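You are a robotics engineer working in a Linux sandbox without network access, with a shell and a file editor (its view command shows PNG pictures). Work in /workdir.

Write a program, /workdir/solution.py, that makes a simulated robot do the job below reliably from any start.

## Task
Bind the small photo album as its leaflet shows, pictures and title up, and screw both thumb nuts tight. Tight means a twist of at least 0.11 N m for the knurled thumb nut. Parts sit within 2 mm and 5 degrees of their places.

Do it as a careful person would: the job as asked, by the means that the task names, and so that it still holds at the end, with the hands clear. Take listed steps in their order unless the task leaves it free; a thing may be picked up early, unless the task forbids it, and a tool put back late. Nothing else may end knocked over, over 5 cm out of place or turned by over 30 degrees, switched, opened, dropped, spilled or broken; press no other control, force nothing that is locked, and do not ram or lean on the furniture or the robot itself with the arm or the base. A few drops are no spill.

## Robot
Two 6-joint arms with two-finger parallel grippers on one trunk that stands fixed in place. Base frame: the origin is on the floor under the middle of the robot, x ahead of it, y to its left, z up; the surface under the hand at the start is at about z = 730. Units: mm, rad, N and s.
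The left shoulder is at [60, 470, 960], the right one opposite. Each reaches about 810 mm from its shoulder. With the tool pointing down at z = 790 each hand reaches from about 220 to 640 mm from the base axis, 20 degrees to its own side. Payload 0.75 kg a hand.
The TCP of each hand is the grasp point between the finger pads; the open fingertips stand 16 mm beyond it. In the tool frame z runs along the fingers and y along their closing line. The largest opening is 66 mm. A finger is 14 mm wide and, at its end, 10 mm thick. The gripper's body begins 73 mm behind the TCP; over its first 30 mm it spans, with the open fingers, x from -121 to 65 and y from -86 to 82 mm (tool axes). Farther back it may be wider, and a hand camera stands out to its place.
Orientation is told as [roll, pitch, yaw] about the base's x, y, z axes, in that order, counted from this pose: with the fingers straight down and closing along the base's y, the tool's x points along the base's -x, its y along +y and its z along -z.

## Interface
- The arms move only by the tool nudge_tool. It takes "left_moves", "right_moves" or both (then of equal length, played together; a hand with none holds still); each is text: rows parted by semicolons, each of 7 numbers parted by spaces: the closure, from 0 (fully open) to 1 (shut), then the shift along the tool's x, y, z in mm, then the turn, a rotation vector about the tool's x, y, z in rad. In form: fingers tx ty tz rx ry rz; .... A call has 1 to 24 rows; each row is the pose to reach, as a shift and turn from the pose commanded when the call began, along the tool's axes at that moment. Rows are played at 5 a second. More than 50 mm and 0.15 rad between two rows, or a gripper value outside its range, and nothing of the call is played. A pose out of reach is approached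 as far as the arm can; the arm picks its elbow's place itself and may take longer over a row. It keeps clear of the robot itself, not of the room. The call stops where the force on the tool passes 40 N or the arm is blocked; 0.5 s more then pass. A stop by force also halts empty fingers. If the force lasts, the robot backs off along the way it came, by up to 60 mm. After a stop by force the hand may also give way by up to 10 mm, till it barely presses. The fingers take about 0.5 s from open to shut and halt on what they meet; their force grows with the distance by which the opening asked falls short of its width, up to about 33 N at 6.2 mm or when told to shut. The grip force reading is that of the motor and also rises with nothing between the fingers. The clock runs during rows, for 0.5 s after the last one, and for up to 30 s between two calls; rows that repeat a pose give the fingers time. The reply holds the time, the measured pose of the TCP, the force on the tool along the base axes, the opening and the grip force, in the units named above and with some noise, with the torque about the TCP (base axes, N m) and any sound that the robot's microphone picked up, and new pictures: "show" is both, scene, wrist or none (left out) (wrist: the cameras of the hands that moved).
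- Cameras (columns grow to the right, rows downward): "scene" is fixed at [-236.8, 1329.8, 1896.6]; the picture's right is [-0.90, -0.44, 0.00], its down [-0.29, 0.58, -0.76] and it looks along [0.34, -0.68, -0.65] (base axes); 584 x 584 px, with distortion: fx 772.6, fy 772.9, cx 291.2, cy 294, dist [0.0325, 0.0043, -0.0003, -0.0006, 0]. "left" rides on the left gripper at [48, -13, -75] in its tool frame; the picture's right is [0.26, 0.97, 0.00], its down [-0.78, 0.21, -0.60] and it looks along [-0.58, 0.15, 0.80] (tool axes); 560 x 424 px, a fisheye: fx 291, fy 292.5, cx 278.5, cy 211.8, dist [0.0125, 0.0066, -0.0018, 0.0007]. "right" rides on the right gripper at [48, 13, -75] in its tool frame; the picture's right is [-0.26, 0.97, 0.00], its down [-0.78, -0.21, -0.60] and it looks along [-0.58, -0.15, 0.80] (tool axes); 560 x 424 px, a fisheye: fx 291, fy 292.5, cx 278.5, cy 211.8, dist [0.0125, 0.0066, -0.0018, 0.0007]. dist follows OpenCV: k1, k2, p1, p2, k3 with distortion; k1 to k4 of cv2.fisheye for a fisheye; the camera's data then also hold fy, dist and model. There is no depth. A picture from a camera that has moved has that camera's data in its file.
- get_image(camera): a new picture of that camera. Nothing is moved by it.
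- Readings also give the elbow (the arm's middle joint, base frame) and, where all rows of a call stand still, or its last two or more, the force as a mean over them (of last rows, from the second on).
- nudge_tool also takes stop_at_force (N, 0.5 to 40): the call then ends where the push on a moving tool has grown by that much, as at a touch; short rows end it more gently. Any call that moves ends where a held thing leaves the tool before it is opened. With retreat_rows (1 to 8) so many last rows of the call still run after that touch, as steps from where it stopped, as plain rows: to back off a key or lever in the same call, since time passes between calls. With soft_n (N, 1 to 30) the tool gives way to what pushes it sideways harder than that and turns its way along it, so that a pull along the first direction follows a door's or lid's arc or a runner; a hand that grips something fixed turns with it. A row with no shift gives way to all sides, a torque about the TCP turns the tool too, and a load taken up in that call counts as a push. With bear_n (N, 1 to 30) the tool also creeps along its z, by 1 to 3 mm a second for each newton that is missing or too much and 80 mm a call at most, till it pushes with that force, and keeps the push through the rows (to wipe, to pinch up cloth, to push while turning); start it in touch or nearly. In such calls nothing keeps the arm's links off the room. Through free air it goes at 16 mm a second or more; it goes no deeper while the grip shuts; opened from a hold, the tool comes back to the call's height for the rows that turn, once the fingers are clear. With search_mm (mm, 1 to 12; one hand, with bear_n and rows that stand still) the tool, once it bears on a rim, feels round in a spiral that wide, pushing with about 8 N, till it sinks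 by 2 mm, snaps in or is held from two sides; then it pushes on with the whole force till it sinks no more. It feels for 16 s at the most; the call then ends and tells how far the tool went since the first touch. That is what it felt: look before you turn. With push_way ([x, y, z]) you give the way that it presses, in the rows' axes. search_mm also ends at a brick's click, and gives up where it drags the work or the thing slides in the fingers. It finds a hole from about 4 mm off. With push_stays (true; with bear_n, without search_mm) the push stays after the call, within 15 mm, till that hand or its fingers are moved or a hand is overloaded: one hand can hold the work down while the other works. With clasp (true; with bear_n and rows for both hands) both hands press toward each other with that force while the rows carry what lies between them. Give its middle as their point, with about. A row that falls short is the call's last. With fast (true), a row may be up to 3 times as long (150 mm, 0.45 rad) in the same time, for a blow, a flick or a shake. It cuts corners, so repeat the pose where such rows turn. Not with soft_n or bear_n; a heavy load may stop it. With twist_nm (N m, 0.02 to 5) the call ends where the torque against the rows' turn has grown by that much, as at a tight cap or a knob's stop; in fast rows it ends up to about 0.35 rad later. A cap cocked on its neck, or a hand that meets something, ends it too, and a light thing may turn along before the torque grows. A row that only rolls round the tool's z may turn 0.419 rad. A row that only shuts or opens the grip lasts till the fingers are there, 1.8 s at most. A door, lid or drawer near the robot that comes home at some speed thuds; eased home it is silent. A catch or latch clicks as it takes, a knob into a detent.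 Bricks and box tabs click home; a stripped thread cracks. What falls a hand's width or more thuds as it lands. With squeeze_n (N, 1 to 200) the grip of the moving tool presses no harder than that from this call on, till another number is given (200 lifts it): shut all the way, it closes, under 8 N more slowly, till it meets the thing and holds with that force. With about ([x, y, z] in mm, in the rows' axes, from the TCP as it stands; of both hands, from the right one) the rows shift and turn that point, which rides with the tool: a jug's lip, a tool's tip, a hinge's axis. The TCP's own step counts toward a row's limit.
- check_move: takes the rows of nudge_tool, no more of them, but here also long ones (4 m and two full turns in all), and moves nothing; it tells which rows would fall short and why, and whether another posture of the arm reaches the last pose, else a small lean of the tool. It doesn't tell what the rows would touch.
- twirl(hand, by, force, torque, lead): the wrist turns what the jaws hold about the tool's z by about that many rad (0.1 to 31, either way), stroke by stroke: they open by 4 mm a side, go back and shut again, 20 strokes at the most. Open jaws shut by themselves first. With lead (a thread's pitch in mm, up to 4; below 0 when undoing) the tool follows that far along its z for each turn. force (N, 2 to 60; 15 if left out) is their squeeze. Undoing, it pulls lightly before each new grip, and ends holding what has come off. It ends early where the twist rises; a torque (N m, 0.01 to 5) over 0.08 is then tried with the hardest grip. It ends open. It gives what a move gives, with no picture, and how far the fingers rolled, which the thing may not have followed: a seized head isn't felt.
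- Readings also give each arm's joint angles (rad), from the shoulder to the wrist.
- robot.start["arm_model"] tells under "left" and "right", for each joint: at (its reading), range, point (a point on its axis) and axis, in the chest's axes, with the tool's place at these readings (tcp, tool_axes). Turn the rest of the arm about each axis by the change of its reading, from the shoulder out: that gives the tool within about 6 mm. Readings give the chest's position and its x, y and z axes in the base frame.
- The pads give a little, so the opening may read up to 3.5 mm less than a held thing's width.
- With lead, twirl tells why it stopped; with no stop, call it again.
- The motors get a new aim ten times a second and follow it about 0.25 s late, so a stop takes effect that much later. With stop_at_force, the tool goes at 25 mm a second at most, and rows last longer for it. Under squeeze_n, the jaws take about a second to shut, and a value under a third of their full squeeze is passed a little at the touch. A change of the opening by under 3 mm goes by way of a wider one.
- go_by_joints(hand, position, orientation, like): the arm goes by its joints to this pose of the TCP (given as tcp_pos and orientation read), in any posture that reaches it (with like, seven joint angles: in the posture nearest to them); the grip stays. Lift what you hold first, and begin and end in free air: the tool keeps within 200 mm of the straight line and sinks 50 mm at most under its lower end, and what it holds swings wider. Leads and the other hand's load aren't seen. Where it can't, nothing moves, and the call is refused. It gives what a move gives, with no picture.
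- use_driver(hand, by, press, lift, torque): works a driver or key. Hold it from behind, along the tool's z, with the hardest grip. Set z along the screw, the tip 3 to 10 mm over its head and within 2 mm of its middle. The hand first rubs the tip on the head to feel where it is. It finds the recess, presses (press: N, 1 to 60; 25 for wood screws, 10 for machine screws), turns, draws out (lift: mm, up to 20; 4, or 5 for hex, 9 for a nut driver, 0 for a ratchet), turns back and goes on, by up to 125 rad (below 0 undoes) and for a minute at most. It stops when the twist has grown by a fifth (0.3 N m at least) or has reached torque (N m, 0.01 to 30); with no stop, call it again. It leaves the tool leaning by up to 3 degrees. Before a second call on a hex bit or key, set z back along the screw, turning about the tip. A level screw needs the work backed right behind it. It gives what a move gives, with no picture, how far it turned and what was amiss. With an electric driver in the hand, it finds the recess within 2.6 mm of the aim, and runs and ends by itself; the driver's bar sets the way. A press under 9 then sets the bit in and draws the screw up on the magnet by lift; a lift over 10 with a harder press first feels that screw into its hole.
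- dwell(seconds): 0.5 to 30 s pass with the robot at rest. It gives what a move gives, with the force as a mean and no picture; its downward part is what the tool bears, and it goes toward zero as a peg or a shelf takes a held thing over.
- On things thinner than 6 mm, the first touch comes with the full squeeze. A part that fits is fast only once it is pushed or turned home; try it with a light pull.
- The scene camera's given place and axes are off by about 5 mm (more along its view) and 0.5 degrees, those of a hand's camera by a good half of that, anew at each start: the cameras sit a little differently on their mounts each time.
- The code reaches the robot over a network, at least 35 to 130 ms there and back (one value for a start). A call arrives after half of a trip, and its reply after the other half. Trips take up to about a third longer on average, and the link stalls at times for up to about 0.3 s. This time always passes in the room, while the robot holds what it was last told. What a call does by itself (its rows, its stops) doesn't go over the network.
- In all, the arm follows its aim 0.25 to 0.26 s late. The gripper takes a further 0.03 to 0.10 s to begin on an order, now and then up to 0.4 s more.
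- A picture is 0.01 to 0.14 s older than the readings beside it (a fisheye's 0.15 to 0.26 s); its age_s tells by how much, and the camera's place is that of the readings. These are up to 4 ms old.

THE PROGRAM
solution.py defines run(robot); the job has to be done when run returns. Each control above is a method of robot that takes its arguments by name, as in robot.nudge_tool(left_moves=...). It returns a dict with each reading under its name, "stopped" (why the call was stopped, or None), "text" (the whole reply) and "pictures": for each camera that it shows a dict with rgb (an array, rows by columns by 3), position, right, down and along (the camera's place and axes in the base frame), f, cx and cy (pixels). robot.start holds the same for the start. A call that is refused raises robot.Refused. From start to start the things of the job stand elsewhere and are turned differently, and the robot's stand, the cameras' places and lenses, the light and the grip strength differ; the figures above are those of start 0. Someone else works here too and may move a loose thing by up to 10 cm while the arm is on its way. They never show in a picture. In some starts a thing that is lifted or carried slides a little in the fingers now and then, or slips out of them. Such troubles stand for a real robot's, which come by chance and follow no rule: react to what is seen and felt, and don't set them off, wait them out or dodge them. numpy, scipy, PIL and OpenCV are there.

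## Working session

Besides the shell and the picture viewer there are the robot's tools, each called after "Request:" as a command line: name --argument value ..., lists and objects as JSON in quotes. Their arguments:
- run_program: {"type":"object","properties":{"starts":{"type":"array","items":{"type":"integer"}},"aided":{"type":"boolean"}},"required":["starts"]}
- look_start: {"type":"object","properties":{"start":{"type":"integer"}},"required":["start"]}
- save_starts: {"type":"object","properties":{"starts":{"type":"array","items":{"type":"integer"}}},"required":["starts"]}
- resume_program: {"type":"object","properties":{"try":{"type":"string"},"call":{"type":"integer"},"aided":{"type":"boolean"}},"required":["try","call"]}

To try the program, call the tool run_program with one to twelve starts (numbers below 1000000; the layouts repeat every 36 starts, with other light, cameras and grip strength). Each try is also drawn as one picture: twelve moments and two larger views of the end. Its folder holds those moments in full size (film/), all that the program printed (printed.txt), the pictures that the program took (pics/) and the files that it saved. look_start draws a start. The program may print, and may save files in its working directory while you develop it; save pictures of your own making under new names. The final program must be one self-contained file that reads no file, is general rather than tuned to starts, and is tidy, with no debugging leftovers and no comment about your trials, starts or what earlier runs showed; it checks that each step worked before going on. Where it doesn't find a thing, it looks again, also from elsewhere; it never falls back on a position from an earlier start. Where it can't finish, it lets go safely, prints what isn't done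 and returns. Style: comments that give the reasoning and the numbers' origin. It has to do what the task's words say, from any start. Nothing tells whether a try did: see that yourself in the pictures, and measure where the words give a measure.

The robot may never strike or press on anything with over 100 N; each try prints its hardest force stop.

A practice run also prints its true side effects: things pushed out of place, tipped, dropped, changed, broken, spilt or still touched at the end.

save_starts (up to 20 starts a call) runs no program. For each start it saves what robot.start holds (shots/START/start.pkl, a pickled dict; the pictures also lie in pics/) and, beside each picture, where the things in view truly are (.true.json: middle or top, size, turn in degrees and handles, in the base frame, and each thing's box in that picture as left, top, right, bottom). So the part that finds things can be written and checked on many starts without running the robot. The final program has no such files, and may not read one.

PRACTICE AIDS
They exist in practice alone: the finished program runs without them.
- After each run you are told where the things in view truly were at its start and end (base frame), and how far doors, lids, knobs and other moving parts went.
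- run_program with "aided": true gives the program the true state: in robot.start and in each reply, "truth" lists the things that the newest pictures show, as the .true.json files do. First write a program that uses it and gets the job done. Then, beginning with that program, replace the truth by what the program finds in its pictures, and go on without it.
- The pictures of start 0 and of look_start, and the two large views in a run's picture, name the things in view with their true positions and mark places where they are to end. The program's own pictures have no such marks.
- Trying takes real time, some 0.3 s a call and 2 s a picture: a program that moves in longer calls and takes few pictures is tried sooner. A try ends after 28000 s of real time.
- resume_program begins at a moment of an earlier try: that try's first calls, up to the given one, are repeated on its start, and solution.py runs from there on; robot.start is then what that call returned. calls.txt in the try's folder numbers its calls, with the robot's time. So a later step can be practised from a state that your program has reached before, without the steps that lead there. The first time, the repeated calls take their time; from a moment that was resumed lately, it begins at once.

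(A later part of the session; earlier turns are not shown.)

View /workdir/runs/034_start39/film.png

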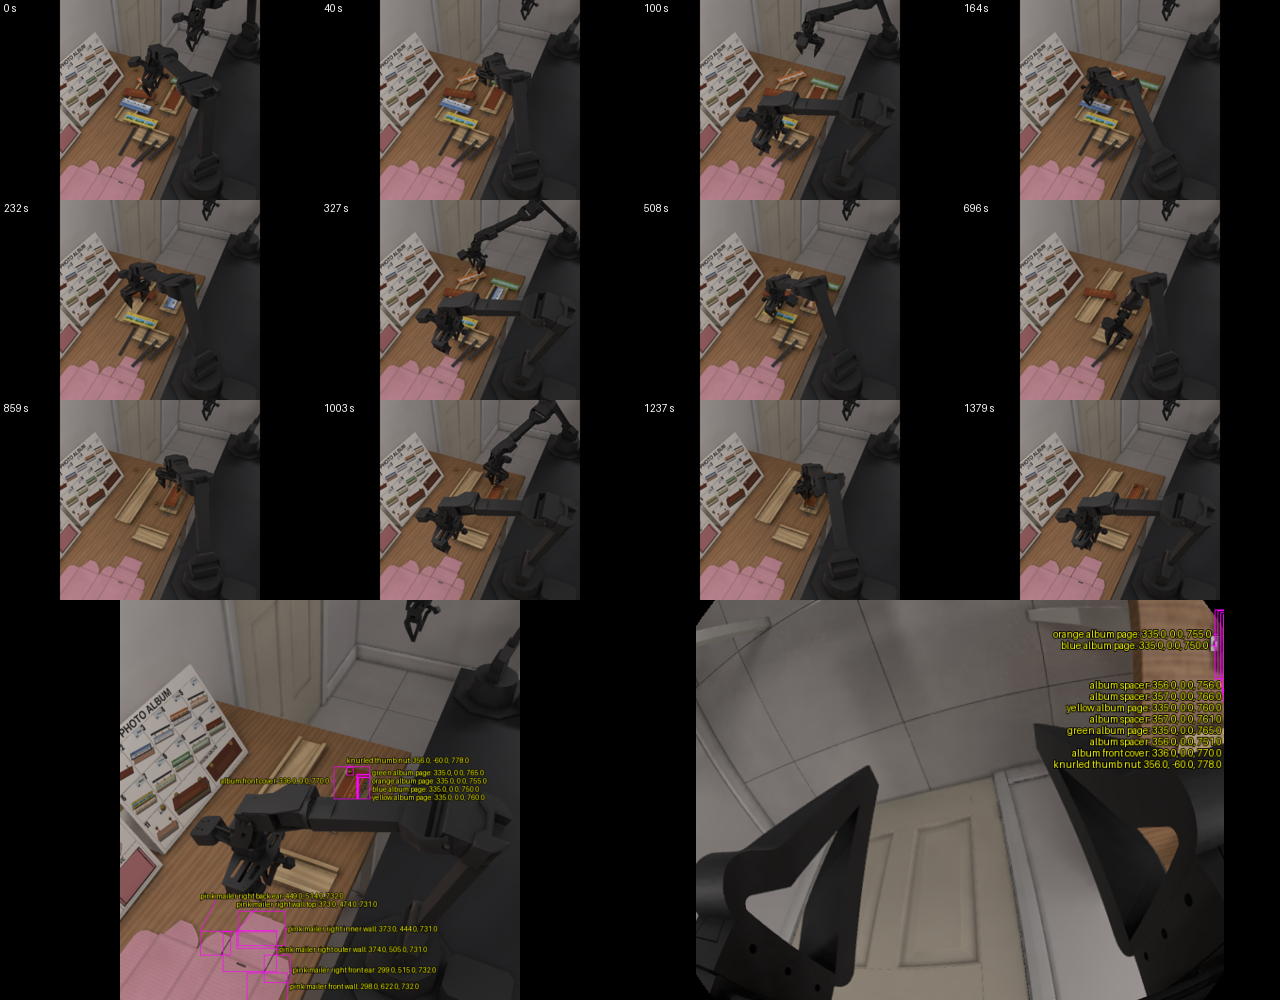

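```bash
cd /workdir; wc -l src/*.py; cat src/jj_parting.py
```

```text
    85 src/a_geometry.py
   123 src/b_kinematics.py
   189 src/c_camera.py
   147 src/d_shapes.py
   236 src/e_fitting.py
    67 src/f_calibration.py
   258 src/g_arm.py
   372 src/h_scene.py
   363 src/i_planning.py
   103 src/j_survey.py
   206 src/jj_parting.py
   510 src/k_job.py
   142 src/y_dbg.py
  2801 total
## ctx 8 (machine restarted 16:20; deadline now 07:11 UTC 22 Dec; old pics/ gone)
Wrote: screw (2 torque stops, 0.125), Pull stations along axis, shortfall -> Stopped, rider check, work/leave. src_023 = copy of sources before that.
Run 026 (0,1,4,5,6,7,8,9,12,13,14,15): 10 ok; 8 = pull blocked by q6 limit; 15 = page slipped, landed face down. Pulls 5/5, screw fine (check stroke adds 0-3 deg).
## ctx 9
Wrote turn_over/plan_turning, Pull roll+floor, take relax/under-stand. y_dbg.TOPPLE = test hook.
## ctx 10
# -------------------------------------------------------------------- a spacer stuck in a page
# A spacer may be jammed between a page's board and its photos, faster than the pads can hold.
# But it creeps under a steady pull, by up to 0.1 mm a second at 20 N. So the hands draw it out
# patiently, in the air, facing each other with the page upright between them.

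# What a grip bears for long, for each newton of its squeeze: a pull, and the moments (mm) with
# which a page and a spacer twist the jaws open. These are about 60 % of the limits.
PULL, PAGE_MOMENT, SPACER_MOMENT = 0.6, 23.0, 14.0
BITE = 12.0                         # how far the fingertips reach past what they hold
HANDS_APART = 70.0                  # across the page, so that the grippers' bodies don't meet
PARTING_SPOT = (430, 0, 930)        # midway between the shoulders, clear of everything
FLIP = pose((0, 0, SPACER), (np.pi, 0, 0))      # a spacer's two sides are alike
SPACER_BODY = patch(LENGTH, SPACER_WIDTH, SPACER / 2, 2)
PHOTOS = (-81, -27, PAGE_BOARD), (81, 8.5, PAGE_BOARD)      # opposite corners
BOARD = (-85, -29, PAGE_BOARD), (85, 29, PAGE_BOARD)


def from_photos(points):
    return np.linalg.norm((points - np.clip(points, *PHOTOS))[..., :2], axis=-1)


def pivot_of(spacer):
    """Where the jam holds a spacer that has this pose in the page's axes."""
    points, middles = carry(spacer, SPACER_BODY), []
    for corners in (PHOTOS, BOARD):
        nearest = np.clip(points, *corners)
        apart = np.linalg.norm((points - nearest)[:, :2], axis=1)
        middles.append(nearest[apart < apart.min() + 0.5].mean(0))
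    return np.mean(middles, 0)


def pull_borne(holding, helping, pivot, way):
    """The pull for each newton of squeeze. The jam bears no moment for long, so the grips do."""
    on_page, on_spacer = (abs(np.cross(tool[..., :3, 3] - pivot, way)[..., 2])
                          for tool in (holding, helping))
    return 1 / np.maximum(on_page / PAGE_MOMENT, np.maximum(on_spacer / SPACER_MOMENT, 1 / PULL))


class Draw:
    """The quickest way to draw a spacer out of a page; all is in the page's axes.

    `holding` and `helping` are the hands' poses and `way` is the spacer's direction. The page's
    hand stands at `held` until the other has taken over.
    """

    def __init__(self, spacer, held=pose((999, 0, 0)), shunned=()):
        self.spacer = spacer = flat_pose(*spacer[:2, 3], 0.5, yaw_of(spacer))
        self.cost, self.helping = np.inf, spacer
        holds = np.array([tool_pose(x, 0, PAGE_BOARD / 2 + FINGERTIP - BITE,
                                    np.pi * (held[1, 1] > 0)) for x in range(-66, 67, 6)])
        helps = np.array([end @ pose((x, 0, SPACER / 2 + BITE - FINGERTIP))
                          for end in (spacer, spacer @ HALF_TURN) for x in range(4, 75, 5)])
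        helps = helps[np.linalg.norm((helps - held)[:, :2, 3], axis=1) > HANDS_APART]
        for way in ring(24):
            if len(helps) and all(way @ other < 0.8 for other in shunned):
                costs, length = self.costs(holds, helps, way)
                i, j = np.unravel_index(costs.argmin(), costs.shape)
                if costs[i, j] < self.cost:
                    self.cost, self.length, self.way = costs[i, j], length, way
                    self.holding, self.helping = holds[i], helps[j]

    def costs(self, holds, helps, way):
        """The cost of a direction for each pair of poses, and how far the spacer must go."""
        shifts = np.arange(0, 300, 4)[:, None] * way
        bodies = carry(self.spacer, SPACER_BODY) + shifts[:, None]
        count = max(1, np.cumprod(from_photos(bodies).min(1) == 0).sum())
        shifts, bodies = shifts[:count], bodies[:count]
        pivots = np.array([pivot_of(pose(shift) @ self.spacer) for shift in shifts])
        costs = (1 / pull_borne(holds[:, None, None], helps[:, None], pivots, way)).sum(2) + 8
        # A part that is pushed rather than pulled buckles in the jaws, as the jam's grip narrows.
        outward = helps[:, :3, 0]
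        costs *= 3 - way[0] * np.tanh((pivots[-1, 0] - holds[:, :1, 3]) / 20) - outward @ way
        # A hand near its part's end has little to spare if it slips.
        costs *= 1 + (holds[:, :1, 3] / 75) ** 8 + (
            np.linalg.norm((helps - self.spacer)[:, :2, 3], axis=1) / 70) ** 8
        # The hands keep clear of each other, and each of the other's part.
        jutting = bodies[(28 < abs(bodies[..., 1])) & (abs(bodies[..., 1]) < 50), 0]
        fingers = spots_of(helps, patch(22, 62))[:, None] + shifts[:, None]
        apart = holds[:, None, None, :3, 3] - helps[:, None, :3, 3] - shifts
        possible = ((abs(holds[:, :1, 3] - jutting).min(1, initial=99) > 16)[:, None]
                    & (abs(fingers[..., :2]) > (88, 32)).any(3).all((1, 2))
                    & (np.linalg.norm(apart, axis=3).min(2) > HANDS_APART))
        # The rim of a hole in the spacer catches on the photos' edge, and the spacer may stray.
        for side in (-1, 1):
            gaps = from_photos(bodies[:, side * SPACER_BODY[:, 0] > HOLE_X - 8]).min(1)
            if gaps[0] > 0:
                costs *= 1 + (min(8, gaps[0]) / (gaps.min() + 0.1)) ** 2
        return np.where(possible, costs, np.inf), 4 * count


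def plan_parting(holder, helper, hold, draw):
    """An upright pose for a held page at which both hands can work, or None."""
    upright = pose(PARTING_SPOT, (-np.copysign(np.pi / 2, holder.kinematics.shoulder[1]), 0, 0))
    grasps = {holder: [inverse(hold), draw.holding, pose(-40 * draw.way) @ draw.holding],
              helper: [draw.helping @ pose((0, 0, -90)), draw.helping,
                       pose((draw.length + 70) * draw.way) @ draw.helping]}
    pair = np.vstack([PAGES[0].top(90), carry(draw.spacer, SPACER_STRIP.top(90))])
    options = []
    for yaw in np.arange(24) * np.pi / 12:
        place = upright @ flat_pose(0, 0, 0, yaw) @ pose(-pivot_of(draw.spacer))
        joints = [[arm.kinematics.joints_for(place @ grasp) for grasp in grasps[arm]]
                  for arm in grasps]
        if any(each is None for own in joints for each in own):
            continue
        way = np.array([holder.kinematics.true_pose(each)
                        for each in np.linspace(holder.joints, joints[0][0], 12)])
        nearest, _, lowest = spots_of(way @ hold, pair).min((0, 1))
        lowest = min(lowest, (place @ grasps[helper][-1])[2, 3] - 60)
        roll = abs(np.array(joints)[..., 5]).max()
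        if nearest > STAND_FRONT or lowest > STAND_TOP:
            cost = sum(reach_costs(arm, place @ np.array(grasps[arm])).max() for arm in grasps)
            options.append((cost + (roll / 2.2) ** 6 + max(0, 840 - lowest) / 20, place))
    cost, place = min(options, key=lambda option: option[0], default=(np.inf, None))
    return place if cost < 6 else None


def has_hold_of(arm, shape):
    """Whether a hand has a part across its width, if need be askew or by a page's photos."""
    return arm.opening > 0.5 * shape.width and arm.squeeze > 10


class Parting:
    """Both hands at a page and its spacer. `hold` and `grip` are how each holds its own part, and
    `spacer` is its pose in the page's axes."""

    def __init__(self, holder, helper, hold, draw):
        self.holder, self.helper, self.hold, self.grip = holder, helper, hold, None
        self.spacer, self.draw = draw.spacer, draw

    @property
    def page(self):
        return self.holder.tool @ self.hold

    def read(self, reply):
        """Takes both arms' readings, and returns where they have the spacer in the page's axes."""
        self.holder.read(reply)
        self.helper.read(reply)
        return inverse(self.page) @ self.helper.tool @ self.grip @ FLIP

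    def take(self, arm, part, grasp, shape):
        """Has a hand let go, draw back and take a deep grip on a part that the other holds up."""
        place = part @ grasp
        before = place @ pose((0, 0, -BITE - 12))
        arm.grip(min(FULL_OPENING, shape.width + 23))
        arm.glide(arm.tool @ pose((0, 0, min(0, step_between(arm.tool, before)[2]))), 8, free=False)
        arm.glide(before, 10)
        arm.trim(before, [(0, 0, FINGERTIP)], 2)
        arm.glide(place, 6, free=False)
        arm.relax()
        arm.grip(0)
        say('  taken', shape.name, sb(place, arm.tool), arm.opening, arm.squeeze)  # dbg
        if abs(arm.opening - shape.width) > 4:
            raise Setback(f"the {arm.side} hand missed its grip on a page and its spacer")
        return centred(shape, inverse(arm.tool) @ part, shape.width)

    def take_spacer(self):
        grasp = inverse(self.draw.spacer @ FLIP) @ self.draw.helping
        self.grip = self.take(self.helper, self.page @ self.spacer @ FLIP, grasp, SPACER_STRIP)
        self.spacer = self.read(self.helper.last)

    def take_page(self):
        page = self.helper.tool @ self.grip @ FLIP @ inverse(self.spacer)
        self.hold = self.take(self.holder, page, self.draw.holding, PAGES[0])
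        self.spacer = self.read(self.holder.last)

    @property
    def clearance(self):
        return from_photos(carry(self.spacer, SPACER_BODY)).min()

    def pull(self, place, squeeze):
        """Pulls for half a minute, with the page at a pose. Returns how far the spacer has come for
        each newton."""
        holder, helper, pivot = self.holder, self.helper, pivot_of(self.spacer)
        holding, helping = inverse(self.hold), self.spacer @ FLIP @ inverse(self.grip)
        newtons = squeeze * pull_borne(holding, helping, pivot, self.draw.way)
        if self.clearance > 5:      # with less, the arms' friction would keep them where they are
            newtons = max(newtons, 8)
        way, point = place[:3, :3] @ self.draw.way, carry(place, pivot)
        command({holder: holder.aims_against(place @ holding, point, -newtons * way),
                 helper: helper.aims_against(place @ helping, point, newtons * way)})
        now = self.read(holder.robot.dwell(seconds=30))
        step = (now - self.spacer)[:3, 3] * (1, 1, 0)
        self.spacer = pose(step) @ self.spacer
        tension = np.subtract(*(arm.last[arm.side + "_wrist_force"] for arm in (holder, helper)))  # dbg
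        say('  pull', show(now)[[0, 1, 2, 5]], (from_photos(carry(now, SPACER_BODY)) == 0).sum(), round(self.clearance), 'F %.0f' % newtons, (place[:3, :3].T @ tension / 2).round(), holder.opening, helper.opening)  # dbg
        return step @ self.draw.way / newtons

    def work(self):
        """Goes on till the hands are apart, and returns True; or till the spacer stalls."""
        holder, helper = self.holder, self.helper
        helper.grip(SPACER_WIDTH + 23)
        helper.travel(self.page @ self.draw.helping @ pose((0, 0, -90)))
        self.take_spacer()
        self.take_page()
        peek(self)  # dbg
        place, squeeze, paces = self.page, min(holder.squeeze, helper.squeeze), []
        # In half a minute a newton draws the spacer by 0.05 to 0.16 mm.
        while len(paces) < 5 or len(paces) < 100 and np.mean(paces[-4:]) > 0.012:
            paces.append(self.pull(place, squeeze))
            if len(paces) % 12 == 0 or paces[-1] > 0.5: peek(self)  # dbg
            # The parts' twist in the jaws may feign 20 mm of the way.
            if self.clearance > 30 or not (has_hold_of(holder, PAGES[0])
                                           and has_hold_of(helper, SPACER_STRIP)):
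                return True
        peek(self)  # dbg
        return False
```

```bash
cd /workdir; cat src/k_job.py | head -420
```

```text
# ------------------------------------------------------------------------------------- the job

# Where to aim, relative to the posts, when a part has met their tips instead of going on.
RETRIES = [(0, 0), (0, 0), (0, 1.6), (0, -1.6), (1.6, 0), (-1.6, 0)]
EMPTY = 0.6         # an opening; the thinnest part, a page's board, holds the fingers wider apart
STROKE = 2.85       # the last joint tightens from this reading to its negative; its range is 3.14
# N m: a little over the 0.11 that is asked for. The arm stops late and so twists on until the pads
# slip on the nut's rim, which they do from about 0.14 N m with a weak grip.
TWIST = 0.125

MOST_STEPS, MOST_SETBACKS, MOST_SEARCHES = 100, 18, 3   # the job itself takes about 30 steps


class Job(Hands):
    """Does one step after another, each chosen by what the pictures show at that time."""

    def __init__(self, robot):
        super().__init__(robot)
        self.scene, self.failures, self.searches = None, [], 0
        self.part, self.hold = None, None       # what is in the hand, and how
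        self.waiting = None     # the same for the left hand, while both hold something
        self.low_edge = 1       # which of its long edges, by its own y, was nearer the fingertips

    @property
    def done(self):
        return self.scene is not None and sum(self.scene.nutted.values()) == 2

    def step(self):
        if self.scene is None:
            self.scene = self.survey()
            tell(self.scene, self.arms)  # dbg
        for x, tight in self.scene.nutted.items():
            if not tight:
                return self.screw(x)
        for part in self.scene.parts:
            if self.scene.is_threaded(part.shape, part.pose):
                return self.accept(part)
        plan = choose(self.scene, self.arms, self.failures)
        if plan is None:
            self.searches += 1
            say('search for', self.scene.next_shape.name)  # dbg
            self.search(self.scene, self.searches)
            tell(self.scene)  # dbg
            return
        plan = self.approach(plan)
        if isinstance(plan, Pull):
            self.pull(plan)
        elif plan:
            wedge = plan.wedge and inverse(plan.part.pose) @ plan.wedge.pose
            self.take(plan)
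            if plan.wedge:
                self.unwedge(plan.wedge, wedge)
            elif not (plan.wanted and self.seat() or plan.part.shape.is_blank and self.turn_over()):
                self.lay_down()

    def approach(self, plan):
        """Looks at a part from close by. Returns the plan as it then stands, if it still holds."""
        self.use(plan.arm)
        say('PLAN', describe(plan))  # dbg
        self.arm.grip(FULL_OPENING)
        far, near = plan.stations(self.scene)
        self.arm.travel(far)
        views = [self.arm.look()]
        self.arm.glide(near)
        views.append(self.arm.look())
        self.scene.update(views)
        if not plan.part.seen:      # it may have been moved between the two pictures
            say('  unseen')  # dbg
            self.arm.glide(far)
            self.scene.update([views[1], self.arm.look()])
            self.arm.glide(near)
        anew = choose(self.scene, self.arms, self.failures, plan)
        say('  anew', describe(anew))  # dbg
        if anew is None or anew.arm is not plan.arm or anew.part is not plan.part:
            return None
        step = step_between(plan.tool, anew.tool)
        if np.linalg.norm(step[:3]) > 35 or np.linalg.norm(step[3:]) > 0.4:
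            return None
        return anew

    def take(self, plan):
        arm, part, shape = self.arm, plan.part, plan.part.shape
        arm.grip(opening_for(shape))
        arm.glide(backed(plan.tool, 28), 10)
        arm.glide(backed(plan.tool, 14), 6)
        arm.trim(backed(plan.tool, 14), [(0, 0, FINGERTIP)], 0.9)
        self.failures.append(plan.tool)
        # Fingers that can't reach the full depth are pressed lightly on what is beneath them.
        arm.sink(arm.tool[2, 3] - plan.tool[2, 3] + min(plan.lift, 3.0), 4)
        say('  down', sb(plan.tool, arm.tool))  # dbg
        arm.relax()
        try:
            arm.grip(0)
        except Stopped:     # the fingers have scraped along what is beneath them
            arm.take_aim()
            arm.grip(0)
        say('  closed', arm.opening, sb(plan.tool, arm.tool))  # dbg
        if not EMPTY < arm.opening < shape.width + 3:
            self.scene.parts.remove(part)       # if it is there, the next pictures will show it
            raise Setback(f"the fingers missed the {shape.name}")
        self.part, self.hold = part, centred(shape, inverse(arm.tool) @ part.pose, arm.opening)
        self.low_edge = np.sign(part.pose[:3, 1] @ arm.tool[:3, 2])
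        # A part that reaches under the edge of the robot's stand is drawn out as it rises.
        below, under = arm.tool, STAND_FRONT + 5 - carry(part.pose, shape.top())[:, 0].min()
        if under > 0:
            arm.glide(backed(below, 20), 8)
        arm.glide(pose((max(under, 0), 0, 0)) @ backed(below, 45), 8)
        view = self.measure_hold()
        self.failures.pop()
        for other, rise in self.scene.rises(part, arm.tool @ self.hold, view).items():
            if other is plan.wedge and rise < 0:
                plan.wedge = None
            elif other is not plan.wedge and rise > 0:
                arm.glide(backed(below, 12), 8)
                arm.glide(below, 4, free=False)
                self.let_go(arm.tool @ self.hold).riders.append(other)
                raise Setback(f"the {other.shape.name} comes up with the {shape.name}")
        part.riders.clear()
        self.scene.ground.free[self.scene.ground.cells(carry(part.pose, shape.top(2, 6)))] = 1

    def may_hold(self, shape):
        """Whether the opening suits a part; a page may be held by its photos, 36 mm wide."""
        least = 30 if shape.is_page else shape.width - 5
        return least < self.arm.opening < shape.width + 3

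    def measure_hold(self):
        """Measures how the part sits in the fingers, where it may slide; returns the picture."""
        arm, shape = self.arm, self.part.shape
        view = arm.look()
        if not self.may_hold(shape):
            raise Setback(f"the {shape.name} has slipped")
        roll = 0.005 if shape is SPACER_STRIP else 0.06     # a spacer is too narrow to show it
        doubts = [spread(3, 1, 2, roll, 0.06, 0.015), spread(10, 2, 6, 2.5 * roll, 0.25, 0.03)]
        if shape is NUT:
            doubts = [spread(2, 0.5, 1, 0.01, 0.01, 0.01), spread(4, 0.5, 3, 0.01, 0.01, 0.01)]
        for doubt in doubts:
            fit = Fit(shape, [view], arm.tool @ self.hold, doubt)
            say('  hold', sb(self.hold, inverse(arm.tool) @ fit.pose), 'n%d %.2f' % (fit.support, fit.share), arm.opening)  # dbg
            if believable(fit) and fit.share > 0.5:
                break
        if believable(fit):
            self.hold = inverse(arm.tool) @ fit.pose
        elif shape is not NUT:      # the fingers hide most of a nut
            raise Setback(f"the {shape.name} isn't to be seen in the fingers")
        return view

    def let_go(self, place):
        """Opens the fingers and draws back; the part is taken to lie at this pose."""
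        arm, part = self.arm, self.part
        arm.relax()
        arm.grip(opening_for(part.shape))
        self.part = None
        part.put_at(place)
        arm.glide(backed(arm.tool, 50), 8)
        arm.grip(FULL_OPENING)
        return part

    def seat(self):
        """Puts the held part in its place. Returns False if it can't be done with this hold."""
        plan = plan_seating(self.scene, self.arm, self.part, self.hold)
        if plan is None:
            return False
        return (self.set_on_post if self.part.shape is NUT else self.thread)(plan[0])

    def holding(self, place, height, aside=(0, 0)):
        """The tool's pose that has the held part at a height over a place."""
        return pose((*aside, height)) @ place @ inverse(self.hold)

    def heights(self):
        """How far each hole of the held part is above its seat."""
        return self.scene.offsets(self.part.shape, self.arm.tool @ self.hold)[1]

    def thread(self, seat):
        """Lowers a leaf over both posts. It is on once it has sunk well below their tips."""
        arm, shape, tips = self.arm, self.part.shape, POST_TOP - self.scene.stack_height
        arm.travel(self.holding(seat, tips + 35))
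        self.measure_hold()
        for aside in RETRIES:
            plan = plan_seating(self.scene, arm, self.part, self.hold, [seat])
            if plan is None:
                return False
            arm.glide(self.holding(seat, tips + 15, aside), 7)
            arm.glide(self.holding(seat, tips + 5, aside), 4)
            self.measure_hold()
            arm.trim(self.holding(seat, tips + 5, aside), carry(self.hold, shape.holes), 0.6)
            say('  over', sb(raised(seat, tips), arm.tool @ self.hold))  # dbg
            depth = np.clip(tips - plan[1], 7, 10)
            arm.sink(self.heights().mean() - tips + depth, 3)
            self.measure_hold()
            say('  in', sb(raised(seat, tips), arm.tool @ self.hold), self.heights() - tips, 'lift %.1f' % plan[1])  # dbg
            if self.heights().max() < tips - depth / 2:
                if self.heights().mean() > plan[1] + 2:
                    arm.glide(self.holding(seat, plan[1]), 4, free=False)
                self.inspect(self.let_go(seat))
                return True
            arm.glide(raised(arm.tool, 25), 6, free=False)
        raise Setback(f"the {shape.name} doesn't go onto the posts")

    def set_on_post(self, seat):
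        """Lowers a nut onto its post, where it holds so that lifting it would lift the album.

        It sinks by only 3.5 mm, and a picture doesn't tell its height that well. So it is first
        touched down on the front cover, 35 mm from the post.
        """
        arm, scene = self.arm, self.scene
        beside = seat.copy()
        beside[:3, 3] = carry(scene.jig, (0.45 * scene.free_post, 10, scene.stack_height))
        arm.travel(self.holding(beside, 30))
        for aside in RETRIES:
            self.measure_hold()
            arm.glide(self.holding(beside, 20), 8)
            arm.glide(self.holding(beside, 3), 4)
            if not arm.touch_down(5):
                raise Setback("the nut doesn't meet the front cover")
            # The picture is sure only across its line of sight.
            nut = arm.tool @ self.hold
            sight = nut[:3, 3] - arm.kinematics.camera_pose(arm.joints)[:3, 3]
            say('  gauge %.1f' % (nut[2, 3] - beside[2, 3]))  # dbg
            self.hold = inverse(arm.tool) @ pose(sight * (beside - nut)[2, 3] / sight[2]) @ nut
            arm.glide(self.holding(beside, 28), 8)
            arm.glide(self.holding(seat, NUT_SINKS + 18, aside), 8)
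            arm.glide(self.holding(seat, NUT_SINKS + 5, aside), 4)
            if arm.trim(self.holding(seat, NUT_SINKS + 5, aside), [self.hold[:3, 3]], 0.5) > 2:
                arm.glide(raised(arm.tool, 15), 6)
                continue
            say('  over', sb(seat, arm.tool @ self.hold))  # dbg
            arm.sink(self.heights()[0], 3)
            arm.touch_down(3)
            say('  in', sb(seat, arm.tool @ self.hold))  # dbg
            miss, height = scene.offsets(NUT, arm.tool @ self.hold)
            if miss[0] < 4 and height[0] < 0.6 * NUT_SINKS:
                self.let_go(seat)
                return True
            arm.glide(raised(arm.tool, 20), 6, free=False)
        raise Setback("the nut doesn't go onto its post")

    def inspect(self, part):
        """Measures where a part that was just let go has come to lie."""
        views = [self.arm.look()]
        self.arm.glide(backed(self.arm.tool, 40))
        views.append(self.arm.look())
        fit = confirmed(part.shape, views, part.pose, spread(2, 2, 3, 0.04, 0.04, 0.02), part.shape is NUT)
        say('  PLACED', part.shape.name, fit and (sb(part.pose, fit.pose), round(fit.support), round(fit.share, 2)))  # dbg
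        if fit:
            part.take_over(fit)
        else:
            self.scene.parts.remove(part)
            self.look_at(self.scene, part.middle)

    def accept(self, part):
        """Takes a part that is on the posts into the album."""
        scene = self.scene
        if part.shape is NUT:
            scene.nutted[scene.free_post] = False
        else:
            if scene.offsets(part.shape, part.pose)[1].max() > 2.5:
                self.press_down(part)
            scene.stacked.append(part.shape)
        scene.parts.remove(part)
        self.failures.clear()
        self.searches = 0
        say('DONE', part.shape.name)  # dbg

    def upright_over(self, spot):
        """Takes the arm that best reaches a spot, and returns its tool's pose, fingertips there."""
        places = [tool_pose(*spot + (0, 0, FINGERTIP), yaw) for yaw in np.arange(8) * np.pi / 4]
        options = [(reach_costs(arm, place[None])[0] + 0.1 * (arm is not self.arm), arm, place)
                   for arm in self.arms for place in places if arm.reaches(place, raised(place, 60))]
        if not options:
            raise Setback("no hand reaches the posts")
        _, arm, place = min(options, key=lambda option: option[0])
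        self.use(arm)
        return place

    def press_down(self, part):
        """Pushes a leaf that hangs on the posts down, beside the hole that is higher."""
        say('  press down', self.scene.offsets(part.shape, part.pose))  # dbg
        higher = max(part.shape.holes, key=lambda hole: carry(part.pose, hole)[2])
        spot = carry(part.pose, higher * (0.6, 1, 1))
        place = self.upright_over(np.r_[spot[:2], JIG_TOP + self.scene.stack_height])
        self.arm.grip(0)
        self.arm.travel(raised(place, 45))
        self.arm.glide(raised(place, -2), 4, free=False)
        self.arm.glide(raised(place, 45), 10)

    def lay_down(self):
        """Lays the held part where it is out of the way and easy to take again."""
        arm, part = self.arm, self.part
        grasp = inverse(self.hold)
        if part.shape is NUT:       # as nearly upright as the hand can set it down
            grasp = (tool_pose(0, 0, NUT_HEAD + 1.5, 0, np.clip(tilt_of(grasp), TILTS[0], TILTS[-1]))
                     @ pose(-carry(self.hold, (0, 0, NUT_HEAD))))
        elif arm.opening < part.shape.height + 1:   # on its edge; leaning, it falls back as it lay
            grasp = (pose((0, self.low_edge * part.shape.width / 2, 2), (self.low_edge * 0.35, 0, 0))
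                     @ inverse(centred(SPACER_STRIP, self.hold, 0)))
        place = plan_parking(self.scene, self.arms, arm, part, grasp)
        say('  lay down', place is not None and show(place))  # dbg
        if place is None:
            place, grasp = part.pose, inverse(self.hold)
        arm.travel(backed(place @ grasp, 45))
        if part.shape is not NUT:
            with contextlib.suppress(Setback):      # if it can't be seen, it is laid down blindly
                self.measure_hold()
                grasp = inverse(self.hold)
        arm.glide(backed(place @ grasp, 14), 10)
        arm.glide(place @ grasp, 5, free=False)
        self.let_go(place).laid = True

    def turn_over(self):
        """Tips the held leaf onto its other side. Returns False if this hold doesn't allow it."""
        plan = plan_turning(self.scene, self.arm, self.part, inverse(self.hold))
        say('  turn over', plan and (show(plan[0]), plan[1], self.arm.joints_for(plan[0])))  # dbg
        if plan is None:
            return False
        tool, spot = plan
        self.arm.travel(raised(tool, 120))
        self.arm.glide(raised(tool, 15))
        self.arm.glide(raised(tool, -2), 5, free=False)
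        self.scene.parts.remove(self.let_go(pose(spot)))
        self.look_at(self.scene, spot)
        tell(self.scene)  # dbg
        return True

    def unwedge(self, spacer, wedge):
        """Works a spacer out of the held page with the other hand, and lays both down."""
        holder, (left, right), shunned = self.arm, self.arms, []
        helper = right if holder is left else left
        holder.glide(raised(holder.tool, 940 - holder.tool[2, 3]))
        while True:
            draw = Draw(wedge, inverse(self.hold), shunned)
            place = plan_parting(holder, helper, self.hold, draw) if draw.cost < np.inf else None
            if place is None or len(shunned) > 2:
                raise Setback("a spacer stays stuck in a page")
            say('  parting', show(place), show(wedge), 'way', draw.way, draw.length, 'H', draw.holding[:2, 3], 'B', draw.helping[:2, 3])  # dbg
            holder.travel(place @ inverse(self.hold))
            with contextlib.suppress(Setback):      # an upright page may be too dark to be seen
                self.measure_hold()
            if not self.may_hold(self.part.shape):
                raise Setback(f"the {self.part.shape.name} has slipped")
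            parting, apart = Parting(holder, helper, self.hold, draw), False
            try:
                apart = parting.work()
            finally:
                self.hold, wedge = parting.hold, parting.spacer
                for arm in self.arms:
                    arm.take_aim()
                if apart or not has_hold_of(holder, PAGES[0]):
                    self.draw_apart({holder: (self.part, self.hold), helper: (spacer, parting.grip)})
                else:
                    helper.grip(SPACER_WIDTH + 23)
                    helper.glide(helper.tool @ pose((0, 0, -70)))
                    helper.park()
            if apart:
                return self.recover()
            shunned.append(draw.way)

    def draw_apart(self, loads):
        """Takes the hands away from each other, and measures how each holds its load by now.

        The left hand is the one to wait, since the table reaches under it where it parks.
        """
        left, right = self.arms
        for arm in self.arms:
            self.arm, (self.part, self.hold) = arm, loads[arm]
            with contextlib.suppress(Setback):
                arm.glide(arm.tool @ pose((0, 0, -70)))
                left.park() if arm is left else right.travel(tool_pose(400, -100, 960, np.pi))
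                self.measure_hold()
            arm.take_aim()
            if arm is left:
                self.waiting = self.part, self.hold

    def pull(self, plan):
        arm = self.arm
        self.failures.append(plan.tool)
        arm.grip(0)
        arm.glide(plan.tool @ pose((0, 0, -40)), 10)
        arm.glide(plan.tool @ pose((0, 0, -12)), 8)
        arm.glide(raised(plan.tool, -1.5), 4, free=False)
        say('  hook', sb(plan.tool, arm.tool))  # dbg
        arm.glide(pose(plan.way) @ raised(plan.tool, -1.5), 6, free=False)
        arm.glide(pose(-0.15 * plan.way) @ raised(arm.tool, 8), 6, free=False)
        arm.rise()
        self.scene.parts.remove(plan.part)
        self.look_at(self.scene, plan.part.middle + plan.way / 2)

    def screw(self, x):
        """Runs a nut down its post, in strokes of the last joint alone, until it resists twice.

        The arm stops a quarter of a second late, and meanwhile the fingers roll off a nut that is
        fast. So the strokes are slow, and slower still once the nut has resisted.
        """
        top = self.upright_over(self.scene.post(x)[:3, 3] - (0, 0, 1))
        arm, resisted = self.arm, False
        top = top @ pose(rotation=(0, 0, arm.joints_for(top)[5] * arm.kinematics.unscrews - STROKE))
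        arm.grip(opening_for(NUT))
        arm.travel(raised(top, 30))
        for stroke in range(16):
            place = raised(top, -0.5 * min(stroke, 6))      # the nut sinks 0.7 mm with a stroke
            miss = (arm.tool - place)[:3, 3]
            if np.linalg.norm(miss) > 4:
                arm.glide(raised(place, 14), 6)
                arm.glide(raised(place, 1), 4)
            elif miss[2] > 1:
                arm.press(miss[2])
            arm.trim(place, [(0, 0, FINGERTIP)], 0.6 if stroke == 0 or resisted else 1.2)
            arm.relax()
            arm.grip(0)
            if not self.may_hold(NUT):
                del self.scene.nutted[x]
                raise Setback("there is no nut on the post")
            before = arm.tool  # dbg
            if stroke % 8 == 0 and not resisted:        # a light push makes the thread catch
                arm.press(3)
            try:
                arm.roll(*((STROKE - 1.5, 0.07) if resisted else (-STROKE, 0.22)), twist_nm=TWIST)
                resisted = False
                say('    ', stroke, 'free', (before - place)[:3, 3], (arm.tool - place)[:3, 3], arm.last[arm.side + '_ft_torque'][2], arm.last[arm.side + '_gripper_force'])  # dbg
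            except Stopped as stop:
                twisted = "torque" in str(stop)
```

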